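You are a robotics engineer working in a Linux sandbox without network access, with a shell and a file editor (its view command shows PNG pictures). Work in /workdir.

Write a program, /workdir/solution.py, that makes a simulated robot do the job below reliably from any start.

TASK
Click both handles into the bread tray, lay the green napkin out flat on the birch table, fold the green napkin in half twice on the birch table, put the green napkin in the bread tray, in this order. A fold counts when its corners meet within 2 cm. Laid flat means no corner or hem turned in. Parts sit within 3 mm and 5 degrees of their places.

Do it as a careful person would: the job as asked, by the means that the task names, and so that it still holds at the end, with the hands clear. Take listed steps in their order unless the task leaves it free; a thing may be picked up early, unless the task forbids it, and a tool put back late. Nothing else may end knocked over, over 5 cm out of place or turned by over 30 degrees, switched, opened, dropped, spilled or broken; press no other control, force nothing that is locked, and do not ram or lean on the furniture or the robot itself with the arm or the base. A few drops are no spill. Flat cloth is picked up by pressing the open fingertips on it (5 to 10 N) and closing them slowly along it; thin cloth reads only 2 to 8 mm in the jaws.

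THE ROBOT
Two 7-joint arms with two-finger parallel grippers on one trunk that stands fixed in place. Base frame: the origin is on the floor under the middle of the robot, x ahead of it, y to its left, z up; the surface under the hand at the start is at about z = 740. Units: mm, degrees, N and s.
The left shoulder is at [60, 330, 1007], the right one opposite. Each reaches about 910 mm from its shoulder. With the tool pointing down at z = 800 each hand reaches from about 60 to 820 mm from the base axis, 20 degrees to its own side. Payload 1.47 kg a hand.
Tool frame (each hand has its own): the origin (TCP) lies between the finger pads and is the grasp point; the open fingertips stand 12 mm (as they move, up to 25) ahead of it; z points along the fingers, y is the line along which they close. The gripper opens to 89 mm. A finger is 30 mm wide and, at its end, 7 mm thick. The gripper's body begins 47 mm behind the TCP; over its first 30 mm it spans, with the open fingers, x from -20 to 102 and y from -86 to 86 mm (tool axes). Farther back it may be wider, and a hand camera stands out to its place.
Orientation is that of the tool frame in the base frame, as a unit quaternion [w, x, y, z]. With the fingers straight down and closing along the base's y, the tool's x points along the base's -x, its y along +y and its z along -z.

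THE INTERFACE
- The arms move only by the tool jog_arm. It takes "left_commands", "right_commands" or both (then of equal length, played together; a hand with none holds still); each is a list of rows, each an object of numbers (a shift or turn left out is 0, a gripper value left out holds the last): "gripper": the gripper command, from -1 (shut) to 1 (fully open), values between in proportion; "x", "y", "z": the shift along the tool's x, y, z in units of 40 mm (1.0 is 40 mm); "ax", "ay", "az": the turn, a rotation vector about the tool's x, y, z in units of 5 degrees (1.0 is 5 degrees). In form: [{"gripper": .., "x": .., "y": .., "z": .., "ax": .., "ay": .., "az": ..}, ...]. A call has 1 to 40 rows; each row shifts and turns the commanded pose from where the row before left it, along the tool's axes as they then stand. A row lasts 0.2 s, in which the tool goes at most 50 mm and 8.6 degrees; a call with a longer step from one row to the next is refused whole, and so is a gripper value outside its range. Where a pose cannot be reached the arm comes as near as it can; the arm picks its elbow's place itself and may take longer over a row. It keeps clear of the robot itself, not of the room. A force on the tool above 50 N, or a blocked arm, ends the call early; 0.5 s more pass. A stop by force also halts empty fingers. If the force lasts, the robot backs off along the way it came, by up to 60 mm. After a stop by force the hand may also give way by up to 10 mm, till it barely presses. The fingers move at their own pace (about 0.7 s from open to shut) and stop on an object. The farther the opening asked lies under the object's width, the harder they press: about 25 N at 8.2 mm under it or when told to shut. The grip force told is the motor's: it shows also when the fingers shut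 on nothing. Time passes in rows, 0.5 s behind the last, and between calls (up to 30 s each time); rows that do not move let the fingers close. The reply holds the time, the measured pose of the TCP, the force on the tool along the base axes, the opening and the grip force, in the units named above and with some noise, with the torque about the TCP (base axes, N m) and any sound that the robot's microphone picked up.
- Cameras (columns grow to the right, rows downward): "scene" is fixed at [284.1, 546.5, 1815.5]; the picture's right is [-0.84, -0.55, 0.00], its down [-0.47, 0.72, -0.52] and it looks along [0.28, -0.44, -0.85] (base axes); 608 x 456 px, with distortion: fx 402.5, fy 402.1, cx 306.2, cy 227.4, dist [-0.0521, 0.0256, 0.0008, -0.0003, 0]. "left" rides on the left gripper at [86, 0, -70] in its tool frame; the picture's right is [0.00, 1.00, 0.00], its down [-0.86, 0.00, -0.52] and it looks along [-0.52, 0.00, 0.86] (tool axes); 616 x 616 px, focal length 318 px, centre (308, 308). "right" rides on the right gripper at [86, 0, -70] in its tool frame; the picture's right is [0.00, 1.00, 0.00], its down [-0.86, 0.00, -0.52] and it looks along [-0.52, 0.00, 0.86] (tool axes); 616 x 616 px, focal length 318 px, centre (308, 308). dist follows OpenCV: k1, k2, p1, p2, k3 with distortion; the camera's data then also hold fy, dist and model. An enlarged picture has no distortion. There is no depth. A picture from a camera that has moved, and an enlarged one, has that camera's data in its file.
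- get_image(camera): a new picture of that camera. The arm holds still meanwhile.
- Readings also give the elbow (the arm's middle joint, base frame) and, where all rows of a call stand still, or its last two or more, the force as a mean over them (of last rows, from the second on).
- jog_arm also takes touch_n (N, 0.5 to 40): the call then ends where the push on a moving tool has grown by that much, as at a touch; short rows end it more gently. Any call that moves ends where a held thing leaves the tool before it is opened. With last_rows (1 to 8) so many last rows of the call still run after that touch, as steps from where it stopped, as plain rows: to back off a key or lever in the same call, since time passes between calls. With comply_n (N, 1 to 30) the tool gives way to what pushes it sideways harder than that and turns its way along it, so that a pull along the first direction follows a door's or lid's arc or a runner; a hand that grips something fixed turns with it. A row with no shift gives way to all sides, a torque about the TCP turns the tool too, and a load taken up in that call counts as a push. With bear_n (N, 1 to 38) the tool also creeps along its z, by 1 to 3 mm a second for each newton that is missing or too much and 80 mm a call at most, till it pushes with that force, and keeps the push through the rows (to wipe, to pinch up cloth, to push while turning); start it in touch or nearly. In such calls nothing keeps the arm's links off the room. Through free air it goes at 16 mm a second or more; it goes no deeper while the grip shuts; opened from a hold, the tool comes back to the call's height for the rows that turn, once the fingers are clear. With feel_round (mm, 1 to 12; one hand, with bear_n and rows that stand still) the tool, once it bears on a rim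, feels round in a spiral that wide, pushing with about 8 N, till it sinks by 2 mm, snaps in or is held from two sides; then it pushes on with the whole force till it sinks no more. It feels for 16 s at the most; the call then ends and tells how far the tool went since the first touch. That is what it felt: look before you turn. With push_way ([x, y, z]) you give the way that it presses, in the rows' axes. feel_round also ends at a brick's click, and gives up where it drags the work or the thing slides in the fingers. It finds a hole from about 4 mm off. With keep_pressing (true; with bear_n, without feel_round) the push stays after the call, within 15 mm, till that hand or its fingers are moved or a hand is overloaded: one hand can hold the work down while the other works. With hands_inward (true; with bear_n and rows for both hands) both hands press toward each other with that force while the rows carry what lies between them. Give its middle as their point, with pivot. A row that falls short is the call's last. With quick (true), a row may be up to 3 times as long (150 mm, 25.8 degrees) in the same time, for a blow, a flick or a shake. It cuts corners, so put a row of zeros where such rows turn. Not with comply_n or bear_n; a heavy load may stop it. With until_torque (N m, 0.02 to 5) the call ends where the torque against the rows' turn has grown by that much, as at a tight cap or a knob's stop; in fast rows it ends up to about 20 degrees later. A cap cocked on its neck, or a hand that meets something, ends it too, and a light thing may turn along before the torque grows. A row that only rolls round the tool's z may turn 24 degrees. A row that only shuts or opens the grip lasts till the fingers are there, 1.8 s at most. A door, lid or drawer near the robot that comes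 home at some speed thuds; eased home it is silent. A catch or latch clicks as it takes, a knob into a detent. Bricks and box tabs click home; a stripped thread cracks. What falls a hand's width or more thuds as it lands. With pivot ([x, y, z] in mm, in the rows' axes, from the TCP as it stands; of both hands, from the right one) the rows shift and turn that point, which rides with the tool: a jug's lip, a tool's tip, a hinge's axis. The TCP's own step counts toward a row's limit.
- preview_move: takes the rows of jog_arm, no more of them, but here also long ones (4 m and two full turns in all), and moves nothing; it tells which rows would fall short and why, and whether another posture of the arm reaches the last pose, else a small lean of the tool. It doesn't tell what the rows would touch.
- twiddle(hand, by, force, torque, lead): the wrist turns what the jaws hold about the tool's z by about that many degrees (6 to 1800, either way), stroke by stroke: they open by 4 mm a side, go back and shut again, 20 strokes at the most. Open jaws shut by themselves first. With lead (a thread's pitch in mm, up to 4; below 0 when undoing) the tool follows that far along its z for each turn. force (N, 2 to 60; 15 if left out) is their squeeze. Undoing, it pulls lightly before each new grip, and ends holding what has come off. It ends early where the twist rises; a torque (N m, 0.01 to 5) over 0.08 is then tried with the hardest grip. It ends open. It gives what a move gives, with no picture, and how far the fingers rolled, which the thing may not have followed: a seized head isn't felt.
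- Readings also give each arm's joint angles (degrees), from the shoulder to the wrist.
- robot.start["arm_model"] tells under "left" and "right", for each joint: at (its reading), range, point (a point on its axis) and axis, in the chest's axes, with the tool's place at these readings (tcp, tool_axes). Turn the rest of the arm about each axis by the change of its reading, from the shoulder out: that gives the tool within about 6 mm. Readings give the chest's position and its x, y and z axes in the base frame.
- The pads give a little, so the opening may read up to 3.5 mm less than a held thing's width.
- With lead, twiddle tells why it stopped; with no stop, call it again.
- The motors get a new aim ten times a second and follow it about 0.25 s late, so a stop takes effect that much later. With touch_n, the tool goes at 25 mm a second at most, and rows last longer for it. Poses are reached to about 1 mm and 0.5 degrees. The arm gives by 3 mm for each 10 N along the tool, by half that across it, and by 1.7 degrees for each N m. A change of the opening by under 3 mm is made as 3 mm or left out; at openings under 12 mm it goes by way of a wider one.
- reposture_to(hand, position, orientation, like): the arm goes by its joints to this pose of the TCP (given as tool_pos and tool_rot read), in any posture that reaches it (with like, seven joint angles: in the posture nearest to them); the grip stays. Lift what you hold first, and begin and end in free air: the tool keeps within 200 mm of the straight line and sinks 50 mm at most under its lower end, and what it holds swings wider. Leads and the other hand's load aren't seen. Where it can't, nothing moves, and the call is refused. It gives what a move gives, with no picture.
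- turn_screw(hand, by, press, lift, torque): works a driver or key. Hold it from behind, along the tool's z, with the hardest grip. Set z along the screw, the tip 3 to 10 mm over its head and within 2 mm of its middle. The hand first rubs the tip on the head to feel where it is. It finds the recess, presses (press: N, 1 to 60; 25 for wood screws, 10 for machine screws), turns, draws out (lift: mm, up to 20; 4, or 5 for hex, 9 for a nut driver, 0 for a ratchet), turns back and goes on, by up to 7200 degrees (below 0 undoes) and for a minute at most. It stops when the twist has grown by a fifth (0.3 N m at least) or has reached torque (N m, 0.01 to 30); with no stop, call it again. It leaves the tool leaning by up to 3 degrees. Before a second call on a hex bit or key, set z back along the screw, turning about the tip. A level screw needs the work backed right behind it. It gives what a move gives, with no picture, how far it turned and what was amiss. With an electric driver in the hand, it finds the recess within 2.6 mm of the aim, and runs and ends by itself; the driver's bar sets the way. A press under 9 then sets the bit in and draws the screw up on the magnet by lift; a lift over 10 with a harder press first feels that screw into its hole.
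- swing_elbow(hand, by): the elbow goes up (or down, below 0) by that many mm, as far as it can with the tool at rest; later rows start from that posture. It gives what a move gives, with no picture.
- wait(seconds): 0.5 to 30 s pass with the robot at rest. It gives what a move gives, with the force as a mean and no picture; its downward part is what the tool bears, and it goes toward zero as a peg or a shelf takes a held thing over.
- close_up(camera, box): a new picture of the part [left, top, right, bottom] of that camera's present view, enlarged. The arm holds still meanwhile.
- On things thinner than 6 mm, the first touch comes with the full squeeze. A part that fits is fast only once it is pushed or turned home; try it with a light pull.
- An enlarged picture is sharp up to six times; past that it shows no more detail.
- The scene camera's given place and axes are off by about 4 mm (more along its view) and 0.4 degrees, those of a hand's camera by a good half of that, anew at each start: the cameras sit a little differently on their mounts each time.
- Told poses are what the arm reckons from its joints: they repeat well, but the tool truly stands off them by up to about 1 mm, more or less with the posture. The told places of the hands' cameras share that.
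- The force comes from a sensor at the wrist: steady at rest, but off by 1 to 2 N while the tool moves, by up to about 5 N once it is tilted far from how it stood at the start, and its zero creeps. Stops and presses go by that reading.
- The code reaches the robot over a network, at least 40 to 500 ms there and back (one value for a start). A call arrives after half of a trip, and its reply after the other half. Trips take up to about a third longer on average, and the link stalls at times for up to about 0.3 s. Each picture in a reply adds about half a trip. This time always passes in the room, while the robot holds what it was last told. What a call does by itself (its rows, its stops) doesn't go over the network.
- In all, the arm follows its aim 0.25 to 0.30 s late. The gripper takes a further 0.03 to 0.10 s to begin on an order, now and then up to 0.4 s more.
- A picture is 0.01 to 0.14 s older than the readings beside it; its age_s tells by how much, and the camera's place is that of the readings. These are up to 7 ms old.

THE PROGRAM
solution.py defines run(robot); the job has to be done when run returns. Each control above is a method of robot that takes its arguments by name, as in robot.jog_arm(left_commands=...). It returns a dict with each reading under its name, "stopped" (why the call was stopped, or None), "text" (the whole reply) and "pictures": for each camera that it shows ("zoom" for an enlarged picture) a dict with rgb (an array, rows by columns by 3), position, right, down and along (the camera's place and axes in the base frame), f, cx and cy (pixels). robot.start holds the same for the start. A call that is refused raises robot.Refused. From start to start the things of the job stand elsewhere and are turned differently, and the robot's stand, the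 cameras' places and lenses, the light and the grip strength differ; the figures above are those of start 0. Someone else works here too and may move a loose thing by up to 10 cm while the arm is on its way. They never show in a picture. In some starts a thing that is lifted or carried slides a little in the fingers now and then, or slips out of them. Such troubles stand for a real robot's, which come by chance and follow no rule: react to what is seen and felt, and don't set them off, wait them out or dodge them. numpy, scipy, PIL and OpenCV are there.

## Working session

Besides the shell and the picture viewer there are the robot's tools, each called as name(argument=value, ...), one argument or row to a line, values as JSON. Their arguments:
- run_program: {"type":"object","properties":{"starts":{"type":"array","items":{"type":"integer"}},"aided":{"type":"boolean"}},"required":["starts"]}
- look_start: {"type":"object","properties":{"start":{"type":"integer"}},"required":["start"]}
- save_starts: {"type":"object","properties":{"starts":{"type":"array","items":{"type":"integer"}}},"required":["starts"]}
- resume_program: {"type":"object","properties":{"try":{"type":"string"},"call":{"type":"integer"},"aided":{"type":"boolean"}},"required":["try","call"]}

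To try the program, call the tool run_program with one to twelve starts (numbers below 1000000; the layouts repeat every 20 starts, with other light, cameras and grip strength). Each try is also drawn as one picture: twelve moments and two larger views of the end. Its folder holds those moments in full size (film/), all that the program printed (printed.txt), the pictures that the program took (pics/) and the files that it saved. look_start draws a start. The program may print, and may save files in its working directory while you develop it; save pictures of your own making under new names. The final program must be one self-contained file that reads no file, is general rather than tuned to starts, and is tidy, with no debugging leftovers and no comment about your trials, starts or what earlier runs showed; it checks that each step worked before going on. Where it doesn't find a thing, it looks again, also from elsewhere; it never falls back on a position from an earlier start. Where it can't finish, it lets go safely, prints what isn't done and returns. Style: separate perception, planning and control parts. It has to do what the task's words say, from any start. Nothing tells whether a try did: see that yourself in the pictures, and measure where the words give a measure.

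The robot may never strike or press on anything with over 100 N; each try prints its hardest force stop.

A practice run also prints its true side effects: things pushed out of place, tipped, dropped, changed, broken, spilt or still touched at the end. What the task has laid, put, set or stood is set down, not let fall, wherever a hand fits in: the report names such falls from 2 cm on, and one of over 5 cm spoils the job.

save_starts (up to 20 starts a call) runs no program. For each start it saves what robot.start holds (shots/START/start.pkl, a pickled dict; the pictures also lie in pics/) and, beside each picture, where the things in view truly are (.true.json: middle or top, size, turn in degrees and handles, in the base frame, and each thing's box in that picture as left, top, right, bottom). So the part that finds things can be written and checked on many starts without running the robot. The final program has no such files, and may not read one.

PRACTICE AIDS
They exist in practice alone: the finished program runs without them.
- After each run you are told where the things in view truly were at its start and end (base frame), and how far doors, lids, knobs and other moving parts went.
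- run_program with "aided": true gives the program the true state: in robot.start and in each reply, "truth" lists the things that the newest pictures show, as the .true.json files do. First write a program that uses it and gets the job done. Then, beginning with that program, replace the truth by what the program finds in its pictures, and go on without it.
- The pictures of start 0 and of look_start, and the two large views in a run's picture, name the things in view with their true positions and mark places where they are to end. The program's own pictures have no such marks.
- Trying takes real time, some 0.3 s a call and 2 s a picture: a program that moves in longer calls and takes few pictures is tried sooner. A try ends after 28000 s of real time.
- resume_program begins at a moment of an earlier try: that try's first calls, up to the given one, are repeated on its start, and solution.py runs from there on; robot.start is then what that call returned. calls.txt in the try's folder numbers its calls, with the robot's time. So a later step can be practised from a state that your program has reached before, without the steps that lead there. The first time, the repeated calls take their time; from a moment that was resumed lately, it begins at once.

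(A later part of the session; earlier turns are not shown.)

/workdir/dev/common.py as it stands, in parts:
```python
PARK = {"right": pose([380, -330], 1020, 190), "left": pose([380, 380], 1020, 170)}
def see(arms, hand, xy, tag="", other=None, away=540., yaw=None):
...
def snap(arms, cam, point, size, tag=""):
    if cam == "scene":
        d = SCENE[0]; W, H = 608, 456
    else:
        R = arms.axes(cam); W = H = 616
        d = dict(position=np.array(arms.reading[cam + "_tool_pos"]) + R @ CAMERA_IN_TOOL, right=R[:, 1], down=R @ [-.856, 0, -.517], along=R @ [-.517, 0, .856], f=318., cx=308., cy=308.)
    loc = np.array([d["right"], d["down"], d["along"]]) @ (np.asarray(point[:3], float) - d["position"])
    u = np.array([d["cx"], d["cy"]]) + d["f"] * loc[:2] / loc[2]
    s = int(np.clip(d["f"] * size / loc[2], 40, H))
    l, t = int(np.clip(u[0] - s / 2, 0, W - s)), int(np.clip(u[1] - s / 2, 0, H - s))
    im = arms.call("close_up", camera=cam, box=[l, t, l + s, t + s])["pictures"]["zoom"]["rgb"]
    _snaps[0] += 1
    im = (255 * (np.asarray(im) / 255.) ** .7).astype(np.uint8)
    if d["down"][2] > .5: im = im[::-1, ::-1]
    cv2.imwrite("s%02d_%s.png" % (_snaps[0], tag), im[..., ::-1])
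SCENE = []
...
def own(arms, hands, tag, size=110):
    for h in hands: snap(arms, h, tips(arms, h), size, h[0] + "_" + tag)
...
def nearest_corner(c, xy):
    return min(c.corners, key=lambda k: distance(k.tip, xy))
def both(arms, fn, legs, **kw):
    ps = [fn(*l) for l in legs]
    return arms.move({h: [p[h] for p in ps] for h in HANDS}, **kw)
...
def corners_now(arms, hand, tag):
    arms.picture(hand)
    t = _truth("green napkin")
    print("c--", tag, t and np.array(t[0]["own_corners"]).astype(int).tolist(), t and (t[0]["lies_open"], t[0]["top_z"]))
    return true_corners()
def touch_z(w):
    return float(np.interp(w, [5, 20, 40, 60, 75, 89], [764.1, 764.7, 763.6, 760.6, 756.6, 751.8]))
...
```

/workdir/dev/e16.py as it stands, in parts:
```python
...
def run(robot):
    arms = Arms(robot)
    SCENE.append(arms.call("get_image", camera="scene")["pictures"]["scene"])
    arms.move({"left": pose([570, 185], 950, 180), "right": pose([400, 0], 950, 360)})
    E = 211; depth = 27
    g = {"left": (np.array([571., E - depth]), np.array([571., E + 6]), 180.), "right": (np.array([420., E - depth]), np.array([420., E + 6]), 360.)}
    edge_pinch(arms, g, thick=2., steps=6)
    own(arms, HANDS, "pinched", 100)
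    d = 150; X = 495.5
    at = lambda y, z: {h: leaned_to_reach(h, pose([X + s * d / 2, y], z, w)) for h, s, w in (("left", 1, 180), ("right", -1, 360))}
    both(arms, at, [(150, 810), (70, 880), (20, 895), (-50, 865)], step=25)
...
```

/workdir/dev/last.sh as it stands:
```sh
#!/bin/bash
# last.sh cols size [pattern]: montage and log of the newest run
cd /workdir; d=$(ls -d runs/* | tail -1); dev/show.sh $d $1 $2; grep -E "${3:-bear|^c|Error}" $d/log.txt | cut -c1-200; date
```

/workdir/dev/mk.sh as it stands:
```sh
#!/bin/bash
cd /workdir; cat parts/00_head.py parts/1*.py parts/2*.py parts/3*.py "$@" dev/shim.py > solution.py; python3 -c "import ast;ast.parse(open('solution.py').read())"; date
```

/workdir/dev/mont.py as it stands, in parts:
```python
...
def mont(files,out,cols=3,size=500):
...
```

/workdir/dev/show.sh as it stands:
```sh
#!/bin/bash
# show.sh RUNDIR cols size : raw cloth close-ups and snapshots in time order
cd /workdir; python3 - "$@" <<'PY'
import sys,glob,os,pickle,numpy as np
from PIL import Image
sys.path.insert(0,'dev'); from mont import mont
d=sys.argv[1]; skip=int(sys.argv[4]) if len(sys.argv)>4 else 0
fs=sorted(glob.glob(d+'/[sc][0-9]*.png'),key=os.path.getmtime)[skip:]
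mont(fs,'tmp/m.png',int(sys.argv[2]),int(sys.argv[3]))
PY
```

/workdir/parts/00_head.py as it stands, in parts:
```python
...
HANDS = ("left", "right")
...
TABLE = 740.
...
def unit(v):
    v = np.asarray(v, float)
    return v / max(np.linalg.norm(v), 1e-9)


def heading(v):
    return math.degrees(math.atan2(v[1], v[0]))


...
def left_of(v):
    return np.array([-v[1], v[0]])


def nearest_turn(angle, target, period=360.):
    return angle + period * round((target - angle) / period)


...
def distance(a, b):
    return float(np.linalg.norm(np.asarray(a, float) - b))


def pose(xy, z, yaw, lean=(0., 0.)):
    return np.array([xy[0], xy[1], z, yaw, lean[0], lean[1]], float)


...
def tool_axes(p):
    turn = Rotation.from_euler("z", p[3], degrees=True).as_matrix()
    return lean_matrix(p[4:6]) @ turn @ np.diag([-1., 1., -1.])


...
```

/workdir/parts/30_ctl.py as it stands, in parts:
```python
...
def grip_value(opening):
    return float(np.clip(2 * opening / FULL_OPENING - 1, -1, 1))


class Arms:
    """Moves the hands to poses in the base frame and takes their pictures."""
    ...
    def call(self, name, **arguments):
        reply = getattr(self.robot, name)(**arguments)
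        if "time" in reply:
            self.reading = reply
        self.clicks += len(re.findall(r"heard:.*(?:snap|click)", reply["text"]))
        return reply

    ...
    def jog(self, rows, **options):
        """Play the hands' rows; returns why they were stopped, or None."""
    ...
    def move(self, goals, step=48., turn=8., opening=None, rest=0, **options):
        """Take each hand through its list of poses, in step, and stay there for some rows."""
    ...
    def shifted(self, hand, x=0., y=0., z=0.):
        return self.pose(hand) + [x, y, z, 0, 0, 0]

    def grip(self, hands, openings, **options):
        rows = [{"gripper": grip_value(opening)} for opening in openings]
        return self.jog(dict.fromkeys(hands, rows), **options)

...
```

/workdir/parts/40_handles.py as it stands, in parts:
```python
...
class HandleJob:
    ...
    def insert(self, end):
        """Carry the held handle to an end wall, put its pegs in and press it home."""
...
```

View /workdir/tmp/m.png

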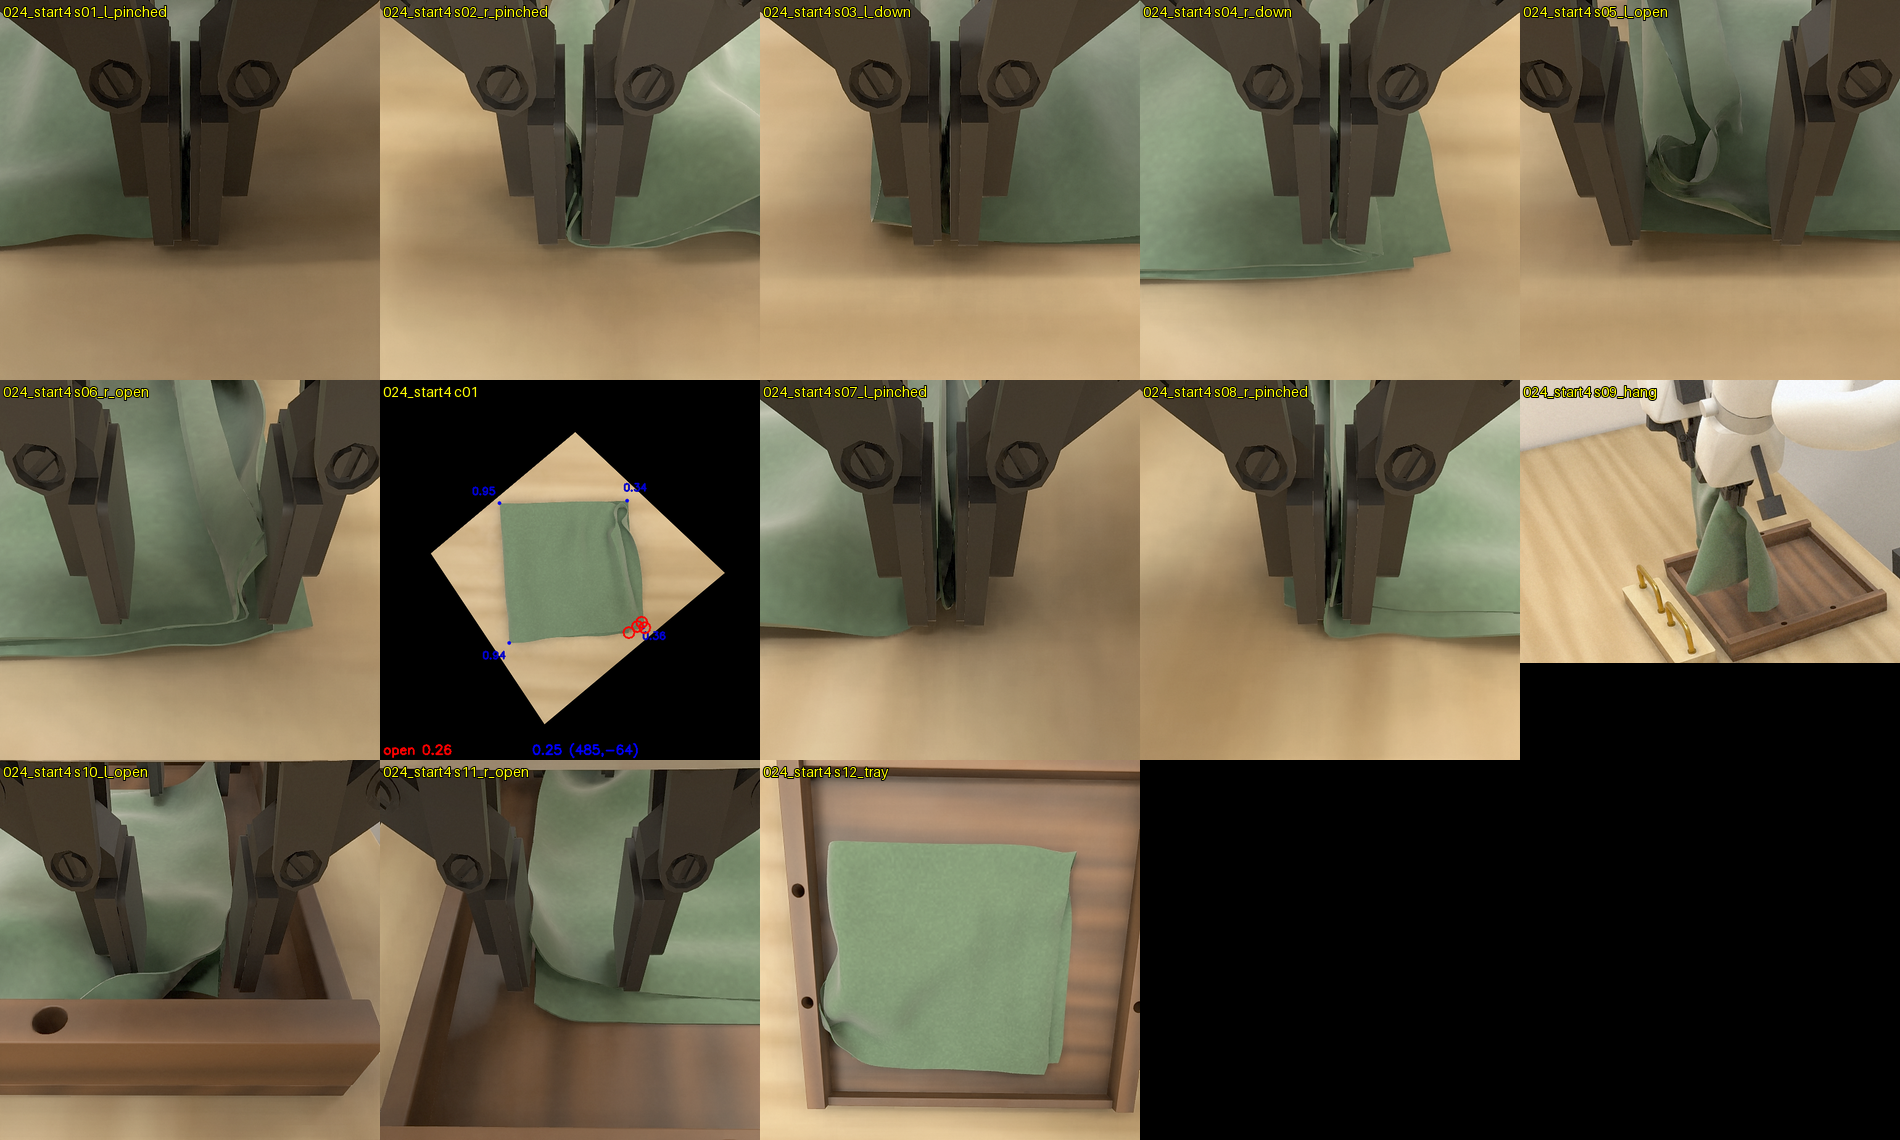

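```bash
cd /workdir; sed -n '88,96p' runs/024_start4/calls.txt; cat >> dev/common.py <<'EOF'
def finger_pose(inner, out, w, thick, yaw, floor=TABLE, most=13.):
    """The pose with the inner fingertip on the stack at inner, and the outer one on the floor."""
    tilt = min(math.degrees(math.asin(min(thick / (w + 7), 1))), most)
    p = pose(inner, floor + thick, yaw, -out * tilt)
    axes = tool_axes(p)
    across = axes[:, 1] * np.sign(axes[:2, 1] @ out)
    p[:3] += across * w / 2 - axes[:, 2] * (touch_z(w) - TABLE)
    return p
def edge_pinch(arms, grasps, thick=5., force=7., steps=7):
    paths = {}; W = {}
    for h, (a, b, t) in grasps.items():
        W[h] = np.linspace(distance(a, b), 0, steps + 1)
        yaw = nearest_turn(heading(b - a) + 90, t, 180)
        paths[h] = [finger_pose(a, unit(b - a), max(w, 3), thick, yaw) for w in W[h]]
    arms.move({h: [p[0] + [0, 0, 80, 0, 0, 0], p[0] + [0, 0, 25, 0, 0, 0]] for h, p in paths.items()}, opening={h: w[0] for h, w in W.items()})
    arms.move({h: p[0] + [0, 0, 3, 0, 0, 0] for h, p in paths.items()}, step=12)
    rows = {}
    for h, path in paths.items():
        rows[h] = [{}] * 7
        for a, b, w in zip(path[:-1], path[1:], W[h][1:]):
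            axes = tool_axes(a)
            shift = axes.T @ (b[:3] - a[:3]) / 40
            turn = Rotation.from_matrix(axes.T @ tool_axes(b)).as_rotvec(degrees=True) / 5
            rows[h].append(dict(zip(("x", "y", "z", "ax", "ay", "az", "gripper"), map(float, np.r_[shift, turn, grip_value(w)]))))
        rows[h].append({})
    arms.jog(rows, bear_n=force)
EOF
cat > dev/e17.py <<'EOF'
def run(robot):
    arms = Arms(robot)
    SCENE.append(arms.call("get_image", camera="scene")["pictures"]["scene"])
    c = see(arms, "right", [485, -64], "fold2", away=350, yaw=220)
    l, r = nearest_corner(c, c.middle + [90, 90]).tip, nearest_corner(c, c.middle + [90, -90]).tip
    u = unit(l - r); o = -left_of(u)
    print("edge", l, r)
    g = {"left": (l - 14 * u - 26 * o, l - 14 * u + 6 * o, 270.), "right": (r + 18 * u - 26 * o, r + 18 * u + 6 * o, 90.)}
    e = (l[0] + r[0]) / 2; Y = (l[1] + r[1]) / 2 + 2; d = distance(l, r) - 33
    at = lambda x, y, z: {h: pose([x, y + s * d / 2], z, w) for h, s, w in (("left", 1, 270), ("right", -1, 90))}
    arms.move(at(e, Y, 900))
    edge_pinch(arms, g, thick=5.)
    own(arms, HANDS, "pinched", 100)
    both(arms, at, [(e - 80, Y, 840), (e - 150, Y, 930), (e - 200, Y, 960)], step=25)
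    corners_now(arms, "right", "hang")
    snap(arms, "scene", [e - 200, Y, 870], 330, "hang")
    x = e - 200
    both(arms, at, [(x, Y, 925), (x + 35, Y, 895), (x + 125, Y, 810), (x + 155, Y, 774)], step=20)
    arms.grip(HANDS, [12, 24, 30])
    own(arms, HANDS, "open", 130)
    arms.move({h: arms.shifted(h, z=110) for h in HANDS})
    arms.move({"left": pose([450, 350], 1000, 200)})
    c = see(arms, "right", [x + 80, Y], "carried", away=350, yaw=220)
    l, r = nearest_corner(c, c.middle + [-90, 90]).tip, nearest_corner(c, c.middle + [-90, -90]).tip
    u = unit(l - r); o = left_of(u)
    g = {"left": (l - 13 * u - 30 * o, l - 13 * u + 8 * o, 270.), "right": (r + 13 * u - 30 * o, r + 13 * u + 8 * o, 90.)}
    e = (l[0] + r[0]) / 2; Y = (l[1] + r[1]) / 2; d = distance(l, r) - 27
    arms.move(at(e, Y, 900))
    edge_pinch(arms, g, thick=5.)
    own(arms, HANDS, "pinched", 100)
    both(arms, at, [(e + 80, Y, 840), (e + 150, Y, 930), (e + 200, Y, 960)], step=25)
    corners_now(arms, "right", "hang")
    x = e + 200
    both(arms, at, [(x, Y, 925), (x - 35, Y, 895), (x - 125, Y, 810), (x - 155, Y, 774)], step=20)
    arms.grip(HANDS, [12, 24, 30])
    arms.move({h: arms.shifted(h, z=110) for h in HANDS})
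    arms.move({"left": pose([450, 350], 1000, 200)})
    c = see(arms, "right", [x - 80, Y], "carried", away=350, yaw=220)
EOF
dev/mk.sh dev/common.py dev/e17.py
```

```text
88 171.3 s jog_arm
89 174.4 s jog_arm
90 178.9 s jog_arm
91 179.2 s get_image
92 179.8 s close_up
93 184.4 s jog_arm
94 186.0 s jog_arm
95 187.3 s jog_arm
96 191.1 s jog_arm
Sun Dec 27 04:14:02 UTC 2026
```

resume_program(
  try="024_start4",
  call=90,
  aided=true,
)

```text
start 4: the program ran to its end; ended at 247 s after 37 calls; force stops 0; side effects: none; picture: runs/025_start4/film.png
truly, at the start (base frame, mm): bread tray middle [387.0, -450.0, 756.0], turned -91.0 degrees; brass handle middle [566.0, -495.0, 779.0], turned -180.0 degrees; brass handle middle [566.0, -375.0, 779.0], turned -180.0 degrees; green napkin middle [505.0, 253.0, 759.0], its own corners [[422.0, 191.0, 741.0], [448.0, 275.0, 740.0], [449.0, 277.0, 776.0], [655.0, 212.0, 741.0]], 26% lying open; birch table top [596.0, -380.0, 740.0], turned -90.0 degrees; bread tray top [387.0, -450.0, 748.0], turned -91.0 degrees; handle block middle [566.0, -435.0, 753.0], turned -90.0 degrees
truly, at the end (base frame, mm): bread tray middle [387.0, -450.0, 756.0], turned -91.0 degrees; brass handle middle [566.0, -495.0, 779.0], turned -180.0 degrees; brass handle middle [566.0, -375.0, 779.0], turned -180.0 degrees; green napkin middle [490.0, -46.0, 751.0], its own corners [[477.0, -47.0, 757.0], [502.0, -49.0, 763.0], [398.0, -161.0, 741.0], [453.0, -158.0, 742.0]], 29% lying open; birch table top [596.0, -380.0, 740.0], turned -90.0 degrees; bread tray top [387.0, -450.0, 748.0], turned -91.0 degrees; handle block middle [566.0, -435.0, 753.0], turned -90.0 degrees
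real 261 s;
```

```bash
cd /workdir; dev/last.sh 5 380
```

```text
c01 fold2 area 0.25 true [[411, -153, 741], [404, -141, 744], [410, -163, 741], [417, -158, 743]] 0.26
    #8 t=197.5 jog_arm {'bear_n': 7.0} | l [556.1, 13.8, 765.7, 271.1, -12.8, -0.3] F[0.9, -0.9, 6.4] g4.1/6 | r [558.7, -120.3, 766.3, 90.8, -12.7, -0.1] F[0.6, -0.1, 7.7] g4.1/8
c-- hang [[438, -30, 741], [426, -36, 747], [315, -132, 798], [325, -122, 781]] (0.12, 945.0)
c02 carried area 0.32 true [[456, -22, 741], [450, -27, 741], [387, -164, 741], [373, -143, 742]] 0.32
    #26 t=229.9 jog_arm {'bear_n': 7.0} | l [384.3, -19.8, 766.6, 276.5, 13.5, 0.9] F[-0.1, 9.8, 5.5] g5.2/3 | r [394.2, -128.3, 766.1, 96.6, 12.9, 1.7] F[-3.0, -11.1, 4.4] g6.1/4
c-- hang [[497, -48, 806], [531, -33, 814], [398, -162, 742], [502, -147, 884]] (0.24, 893.0)
c03 carried area 0.29 true [[477, -47, 757], [502, -49, 763], [398, -161, 741], [453, -158, 742]] 0.29
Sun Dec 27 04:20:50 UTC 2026
```

View /workdir/tmp/m.png

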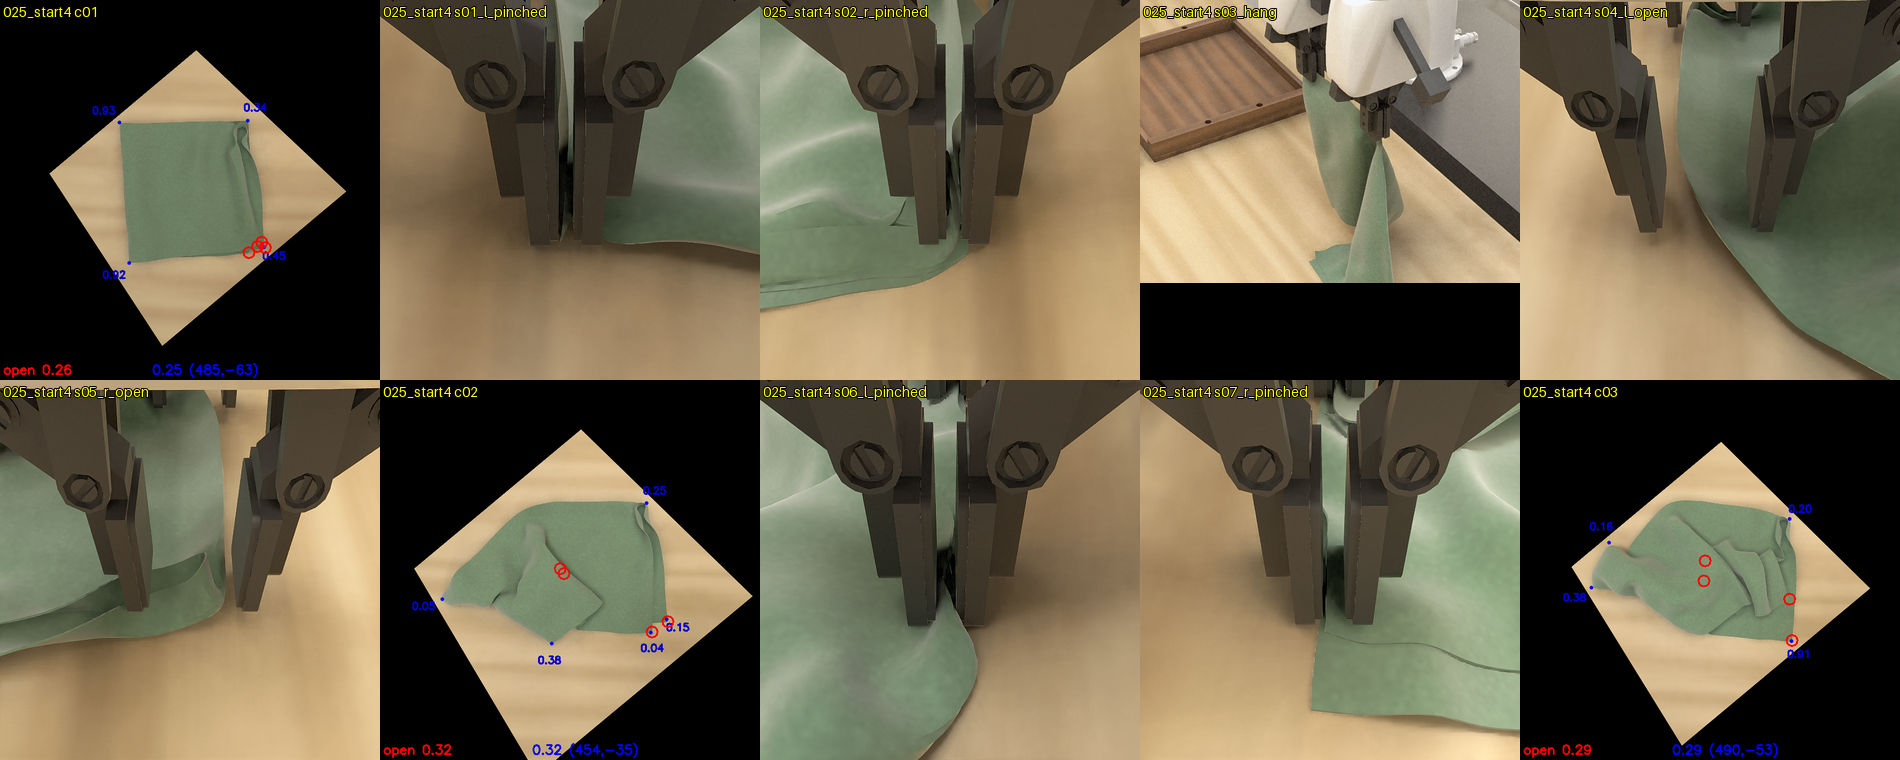

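```bash
cd /workdir; for s in 0 1 2 3 4 5 6 7 8 9; do echo -n "S$s: "; grep -E "^(c[0-9]|far|stretched|pair|single|second)" runs/008_start$s/log.txt | sed -E 's/true \[\[.*\]\]//; s/\[[^]]*\]//g; s/area //; s/(0\.[0-9]{2})[0-9]+/\1/g; s/(\.[0-9])[0-9]{3,}/\1/g; s/c0[0-9] //' | tr '\n' ';' | tr -s ' '; echo; done; python3 - <<'EOF'
import sys,glob
sys.path.insert(0,'dev'); from mont import mont
fs=[]
for s in range(10):
    f=sorted(glob.glob(f'runs/008_start{s}/c*.png')); fs+=[f[0],f[1],f[-2] if len(f)>2 else f[1],f[-1]]
mont(fs,'tmp/m.png',8,250)
EOF
```

```text
S0: start 0.24 0.22;single 0.93;wedge 0.69 0.58;far 406.1 ;second 0.84;stretched to 320.00;spread 0.93 0.85;single 0.76;wedge 0.36 0.32;far 396.1 ;wedge 0.35 0.31;far 381.4 ;second 0.95;stretched to 344.3;spread 0.81 0.74;single 0.71;wedge 0.35 0.31;far 429.7 ;wedge 0.43 0.38;far 393.1 ;wedge 0.32 0.3;far 439.3 ;second 0.22;stretched to 483.1;c10 spread 0.30 0.3;
S1: start 0.25 0.24;single 0.33;wedge 0.47 0.39;far 365.2 ;second 0.68;stretched to 334.0;spread 0.76 0.68;single 0.99;wedge 0.38 0.33;far 391.9 ;wedge 0.50 0.45;far 424.1 ;wedge 0.43 0.39;far 467.3 ;second 0.00;stretched to 290.80;spread 0.82 0.74;single 0.37;wedge 0.59 0.49;far 413.8 ;wedge 0.51 0.44;far 374.4 ;c10 wedge 0.44 0.39;far 348.4 ;second 0.22;stretched to 304.4;c11 spread 1.05 0.95;
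S2: start 0.22 0.21;single 0.70;wedge 0.38 0.33;far 365.8 ;wedge 0.53 0.47;far 401.1 ;wedge 0.52 0.48;far 429.2 ;second 0.23;stretched to 350.90;spread 0.81 0.75;pair 0.97 0.83;stretched to 321.0;spread 0.37 0.34;single 0.32;missed 0.36 0.34;single 0.30;missed 0.36 0.34;
S3: start 0.24 0.23;single 0.26;wedge 0.25 0.24;far 380.24 ;wedge 0.25 0.24;far 377.3 ;wedge 0.24 0.24;far 380.23 ;second 0.02;stretched to 281.9;spread 0.25 0.24;single 0.24;wedge 0.46 0.4;far 403.4 ;wedge 0.48 0.43;far 426.3 ;wedge 0.51 0.45;far 444.5 ;short 0.49 0.45;single 0.19;c10 wedge 0.41 0.35;far 361.8 ;c11 wedge 0.34 0.3;far 329.7 ;c12 short 0.32 0.3;
S4: start 0.28 0.26;single 0.99;wedge 0.63 0.54;far 416.4 ;second 0.96;stretched to 317.8;spread 0.96 0.89;
S5: start 0.28 0.26;single 0.24;wedge 0.36 0.31;far 368.2 ;second 0.67;stretched to 339.2;spread 0.80 0.74;pair 0.59 0.79;stretched to 481.5;spread 0.43 0.43;pair 0.52 0.40;stretched to 225.5;spread 0.53 0.49;pair 0.27 0.39;stretched to 252.3;spread 0.78 0.72;
S6: start 0.23 0.22;single 0.33;wedge 0.42 0.37;far 406.9 ;wedge 0.40 0.35;far 333.1 ;short 0.38 0.36;single 0.29;wedge 0.40 0.34;far 394.8 ;wedge 0.35 0.31;far 301.7 ;short 0.33 0.31;single 0.39;wedge 0.17 0.16;far 124.3 ;short 0.17 0.16;single 0.28;c10 wedge 0.40 0.33;far 280.49 ;c11 short 0.35 0.32;
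S7: start 0.23 0.22;single 0.46;wedge 0.65 0.55;far 418.3 ;second 0.99;stretched to 478.5;spread 0.38 0.39;single 0.32;wedge 0.49 0.41;far 319.6 ;short 0.44 0.41;pair 0.29 0.64;stretched to 234.5;spread 0.82 0.75;single 0.87;wedge 0.53 0.45;far 446.2 ;wedge 0.43 0.39;far 418.6 ;wedge 0.45 0.4;far 421.5 ;second 0.15;stretched to 323.3;c10 spread 0.92 0.85;
S8: start 0.33 0.3;single 0.36;wedge 0.63 0.54;far 415.5 ;second 0.70;stretched to 326.7;spread 0.96 0.89;
S9: start 0.25 0.23;single 0.31;wedge 0.33 0.3;far 405.6 ;wedge 0.35 0.32;far 400.59 ;wedge 0.34 0.31;far 372.2 ;second 0.21;stretched to 266.8;spread 0.76 0.7;single 0.98;wedge 0.66 0.56;far 418.9 ;second 0.83;stretched to 480.70;spread 0.34 0.32;
```

View /workdir/tmp/m.png

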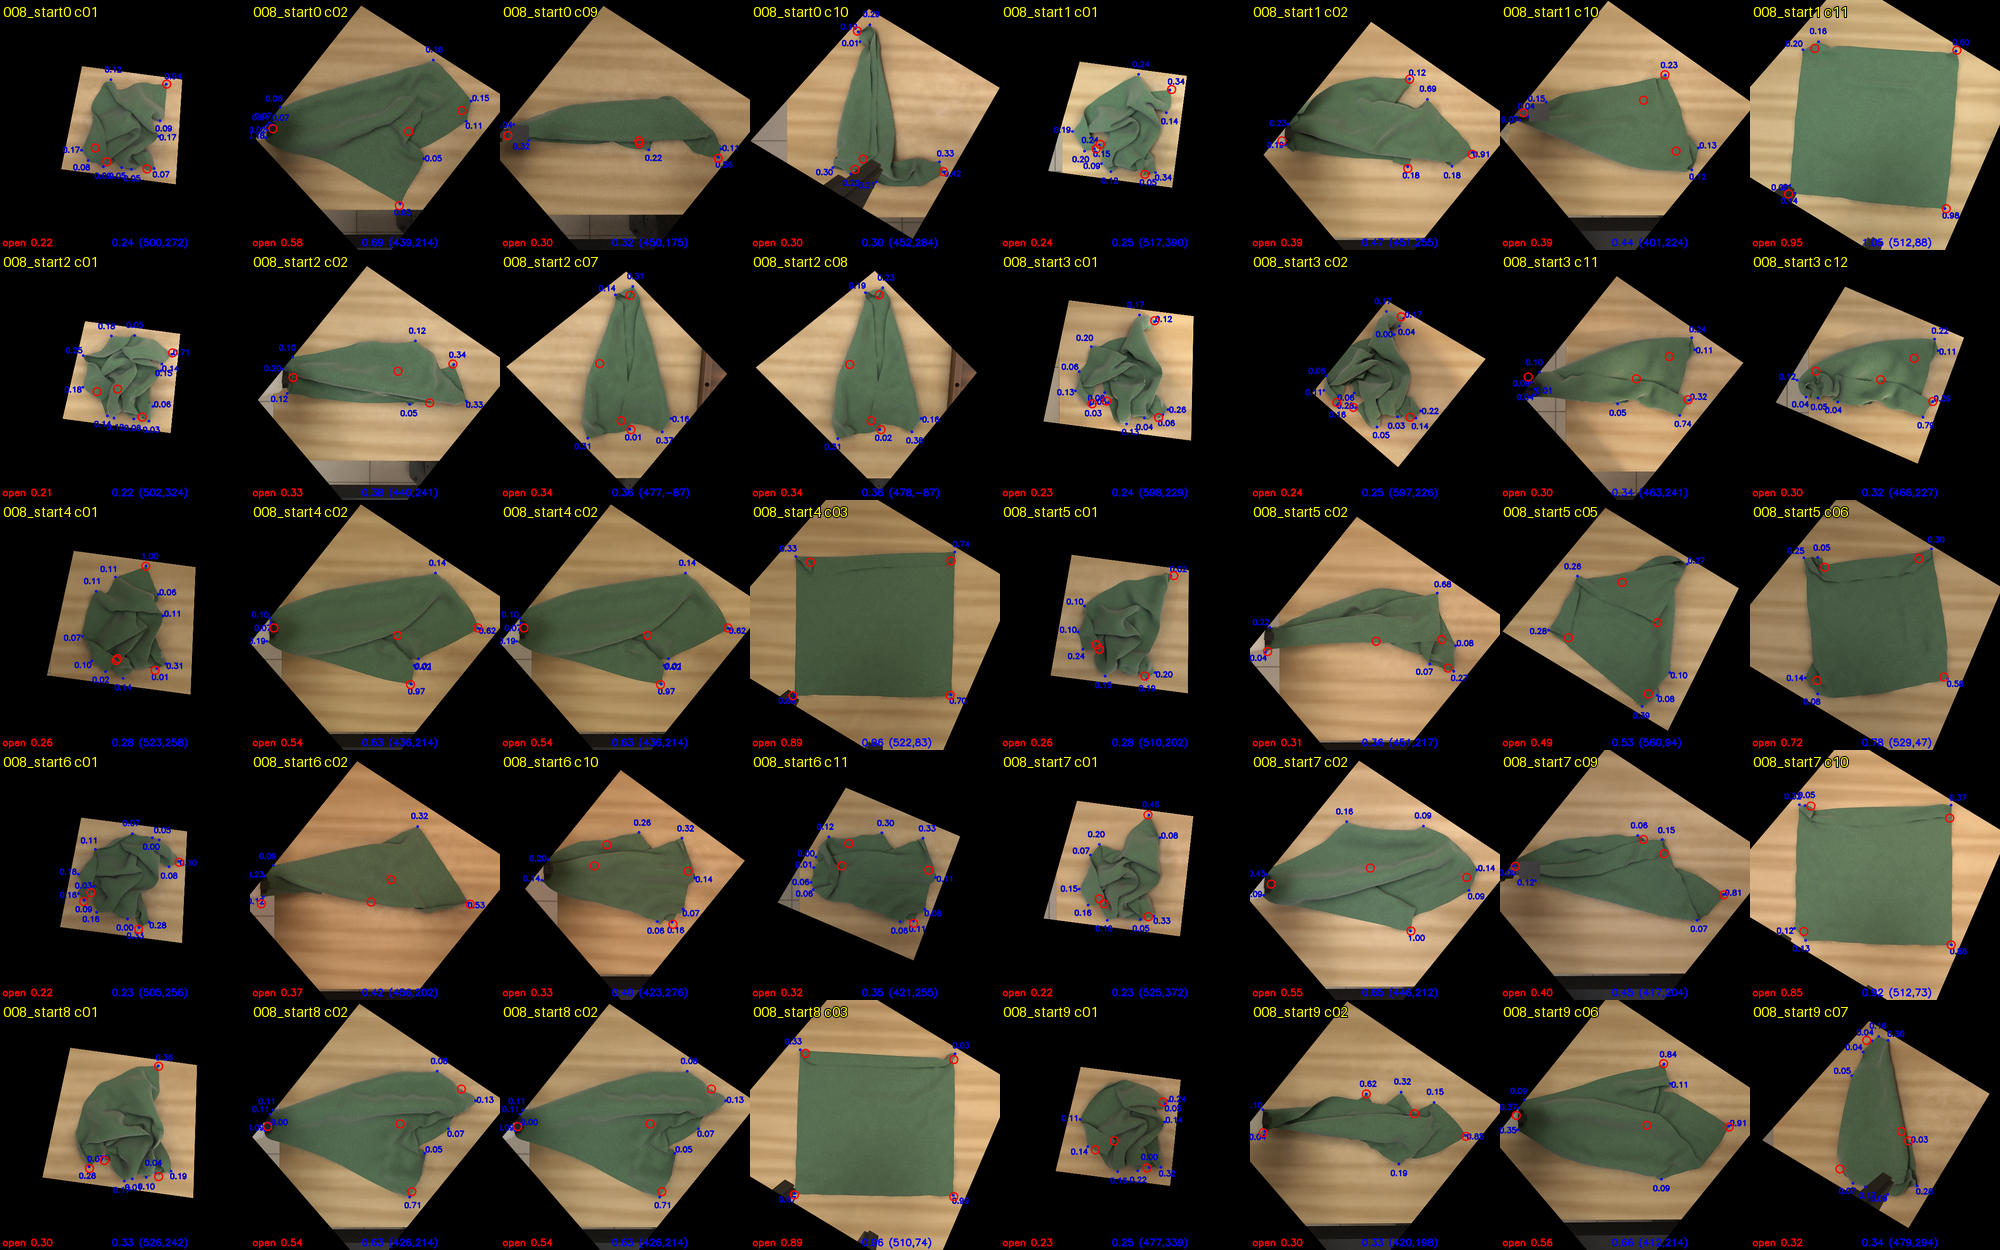

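```bash
cd /workdir; grep -E "^c" runs/011_start4/log.txt | cut -c1-200; python3 - <<'EOF'
import re
s=open('dev/common.py').read()
s=s.replace("tilt = min(math.degrees(math.asin(min(thick / (w + 7), 1))), most)","tilt = min(math.degrees(math.asin(min(thick / (w + 5), 1))), most)").replace("most=13.","most=6.5")
open('dev/common.py','w').write(s)
EOF
cat > dev/e18.py <<'EOF'
def run(robot):
    arms = Arms(robot)
    c = see(arms, "left", [470, 80], "flat", {"right": PARK["right"]})
    k = [nearest_corner(c, c.middle + o).tip for o in ([-170, 170], [170, 170], [170, -170], [-170, -170])]
    print("c--", k)
    # (corner, neighbour along the hem, distance along, depth, thick, hand, yaw)
    T = [(3, 0, 13, 25, 2.3, "right", 90), (3, 0, 130, 18, 2.3, "right", 90), (3, 0, 240, 35, 2.3, "right", 90),
         (2, 3, 13, 25, 2.3, "right", 180), (2, 3, 130, 25, 3.2, "right", 180), (2, 3, 240, 25, 1.5, "right", 180)]
    for i, j, s, depth, thick, h, yaw in T:
        u = unit(k[j] - k[i]); o = left_of(u) * np.sign(left_of(u) @ (k[i] - c.middle))
        p = k[i] + s * u
        edge_pinch(arms, {h: (p - depth * o, p + 6 * o, yaw)}, thick=thick, steps=6)
        own(arms, [h], "p%d_%.1f" % (depth, thick), 80)
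        arms.move({h: pose(arms.pose(h), 772, arms.pose(h)[3])}, step=10)
        arms.grip([h], [14, 30, 44])
        own(arms, [h], "open", 90)
        arms.move({h: arms.shifted(h, z=60)})
    arms.move({"right": PARK["right"]})
    c = see(arms, "left", [470, 80], "after")
EOF
dev/mk.sh dev/common.py dev/e18.py
```

```text
c01 begin area 0.91 true [[662, -83, 753], [367, -82, 750], [365, 266, 745], [657, 223, 758]] 0.89
c02 relaid area 0.99 true [[643, -100, 741], [295, -89, 746], [296, 250, 741], [622, 222, 741]] 0.98
c03 fold1 area 0.52 true [[535, -98, 741], [507, -81, 765], [519, 263, 741], [505, 229, 759]] 0.51
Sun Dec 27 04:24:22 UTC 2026
```

resume_program(
  try="011_start4",
  call=47,
  aided=true,
)

```text
start 4: the program ran to its end; ended at 181 s after 55 calls; force stops 0; side effects: none; picture: runs/026_start4/film.png
truly, at the start (base frame, mm): bread tray middle [387.0, -450.0, 756.0], turned -91.0 degrees; brass handle middle [566.0, -495.0, 779.0], turned -180.0 degrees; brass handle middle [566.0, -375.0, 779.0], turned -180.0 degrees; green napkin middle [505.0, 253.0, 759.0], its own corners [[422.0, 191.0, 741.0], [448.0, 275.0, 740.0], [449.0, 277.0, 776.0], [655.0, 212.0, 741.0]], 26% lying open; birch table top [596.0, -380.0, 740.0], turned -90.0 degrees; bread tray top [387.0, -450.0, 748.0], turned -91.0 degrees; handle block middle [566.0, -435.0, 753.0], turned -90.0 degrees
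truly, at the end (base frame, mm): bread tray middle [387.0, -450.0, 756.0], turned -91.0 degrees; brass handle middle [566.0, -495.0, 779.0], turned -180.0 degrees; brass handle middle [566.0, -375.0, 779.0], turned -180.0 degrees; green napkin middle [474.0, 76.0, 742.0], its own corners [[643.0, -93.0, 741.0], [308.0, -88.0, 751.0], [294.0, 233.0, 741.0], [621.0, 223.0, 741.0]], 94% lying open; birch table top [596.0, -380.0, 740.0], turned -90.0 degrees; bread tray top [387.0, -450.0, 748.0], turned -91.0 degrees; handle block middle [566.0, -435.0, 753.0], turned -90.0 degrees
real 175 s;
```

```bash
cd /workdir; dev/last.sh 5 380
```

```text
c01 flat area 0.99 true [[643, -100, 741], [295, -89, 746], [296, 250, 741], [622, 222, 741]] 0.98
c-- [array([297.9918138 , 246.07766752]), array([616.70399079, 250.17522656]), array([ 645.55469393, -100.37477291]), array([296.64744541, -92.96169323])]
    #6 t=108.8 jog_arm {'bear_n': 7.0} | r [319.5, -80.1, 765.5, 89.7, 6.6, 0.1] F[-1.0, 0.0, 3.8] g1.7/28
    #14 t=121.4 jog_arm {'bear_n': 7.0} | r [312.4, 37.4, 765.7, 89.8, 6.2, 0.1] F[-1.0, -0.9, 7.8] g0.0/23
    #22 t=133.6 jog_arm {'bear_n': 7.0} | r [328.2, 147.0, 765.2, 90.0, 6.5, 0.2] F[-2.0, -1.1, 5.5] g2.0/28
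    #30 t=147.4 jog_arm {'bear_n': 7.0} | r [632.6, -78.5, 765.5, 178.7, 0.3, 6.5] F[-0.7, -1.8, 5.7] g0.0/22
    #38 t=159.3 jog_arm {'bear_n': 7.0} | r [517.1, -75.8, 765.2, 179.1, 0.2, 6.5] F[-1.0, -1.8, 7.1] g0.0/23
    #46 t=171.3 jog_arm {'bear_n': 7.0} | r [407.1, -76.0, 766.2, 178.5, 0.5, 6.4] F[-0.4, 0.0, 2.6] g0.3/0 stopped in row 14 (right hand): the held thing left the tool; the commanded pose is now the 
c02 after area 0.95 true [[643, -93, 741], [308, -88, 751], [294, 233, 741], [621, 223, 741]] 0.94
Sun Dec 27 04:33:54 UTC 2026
```

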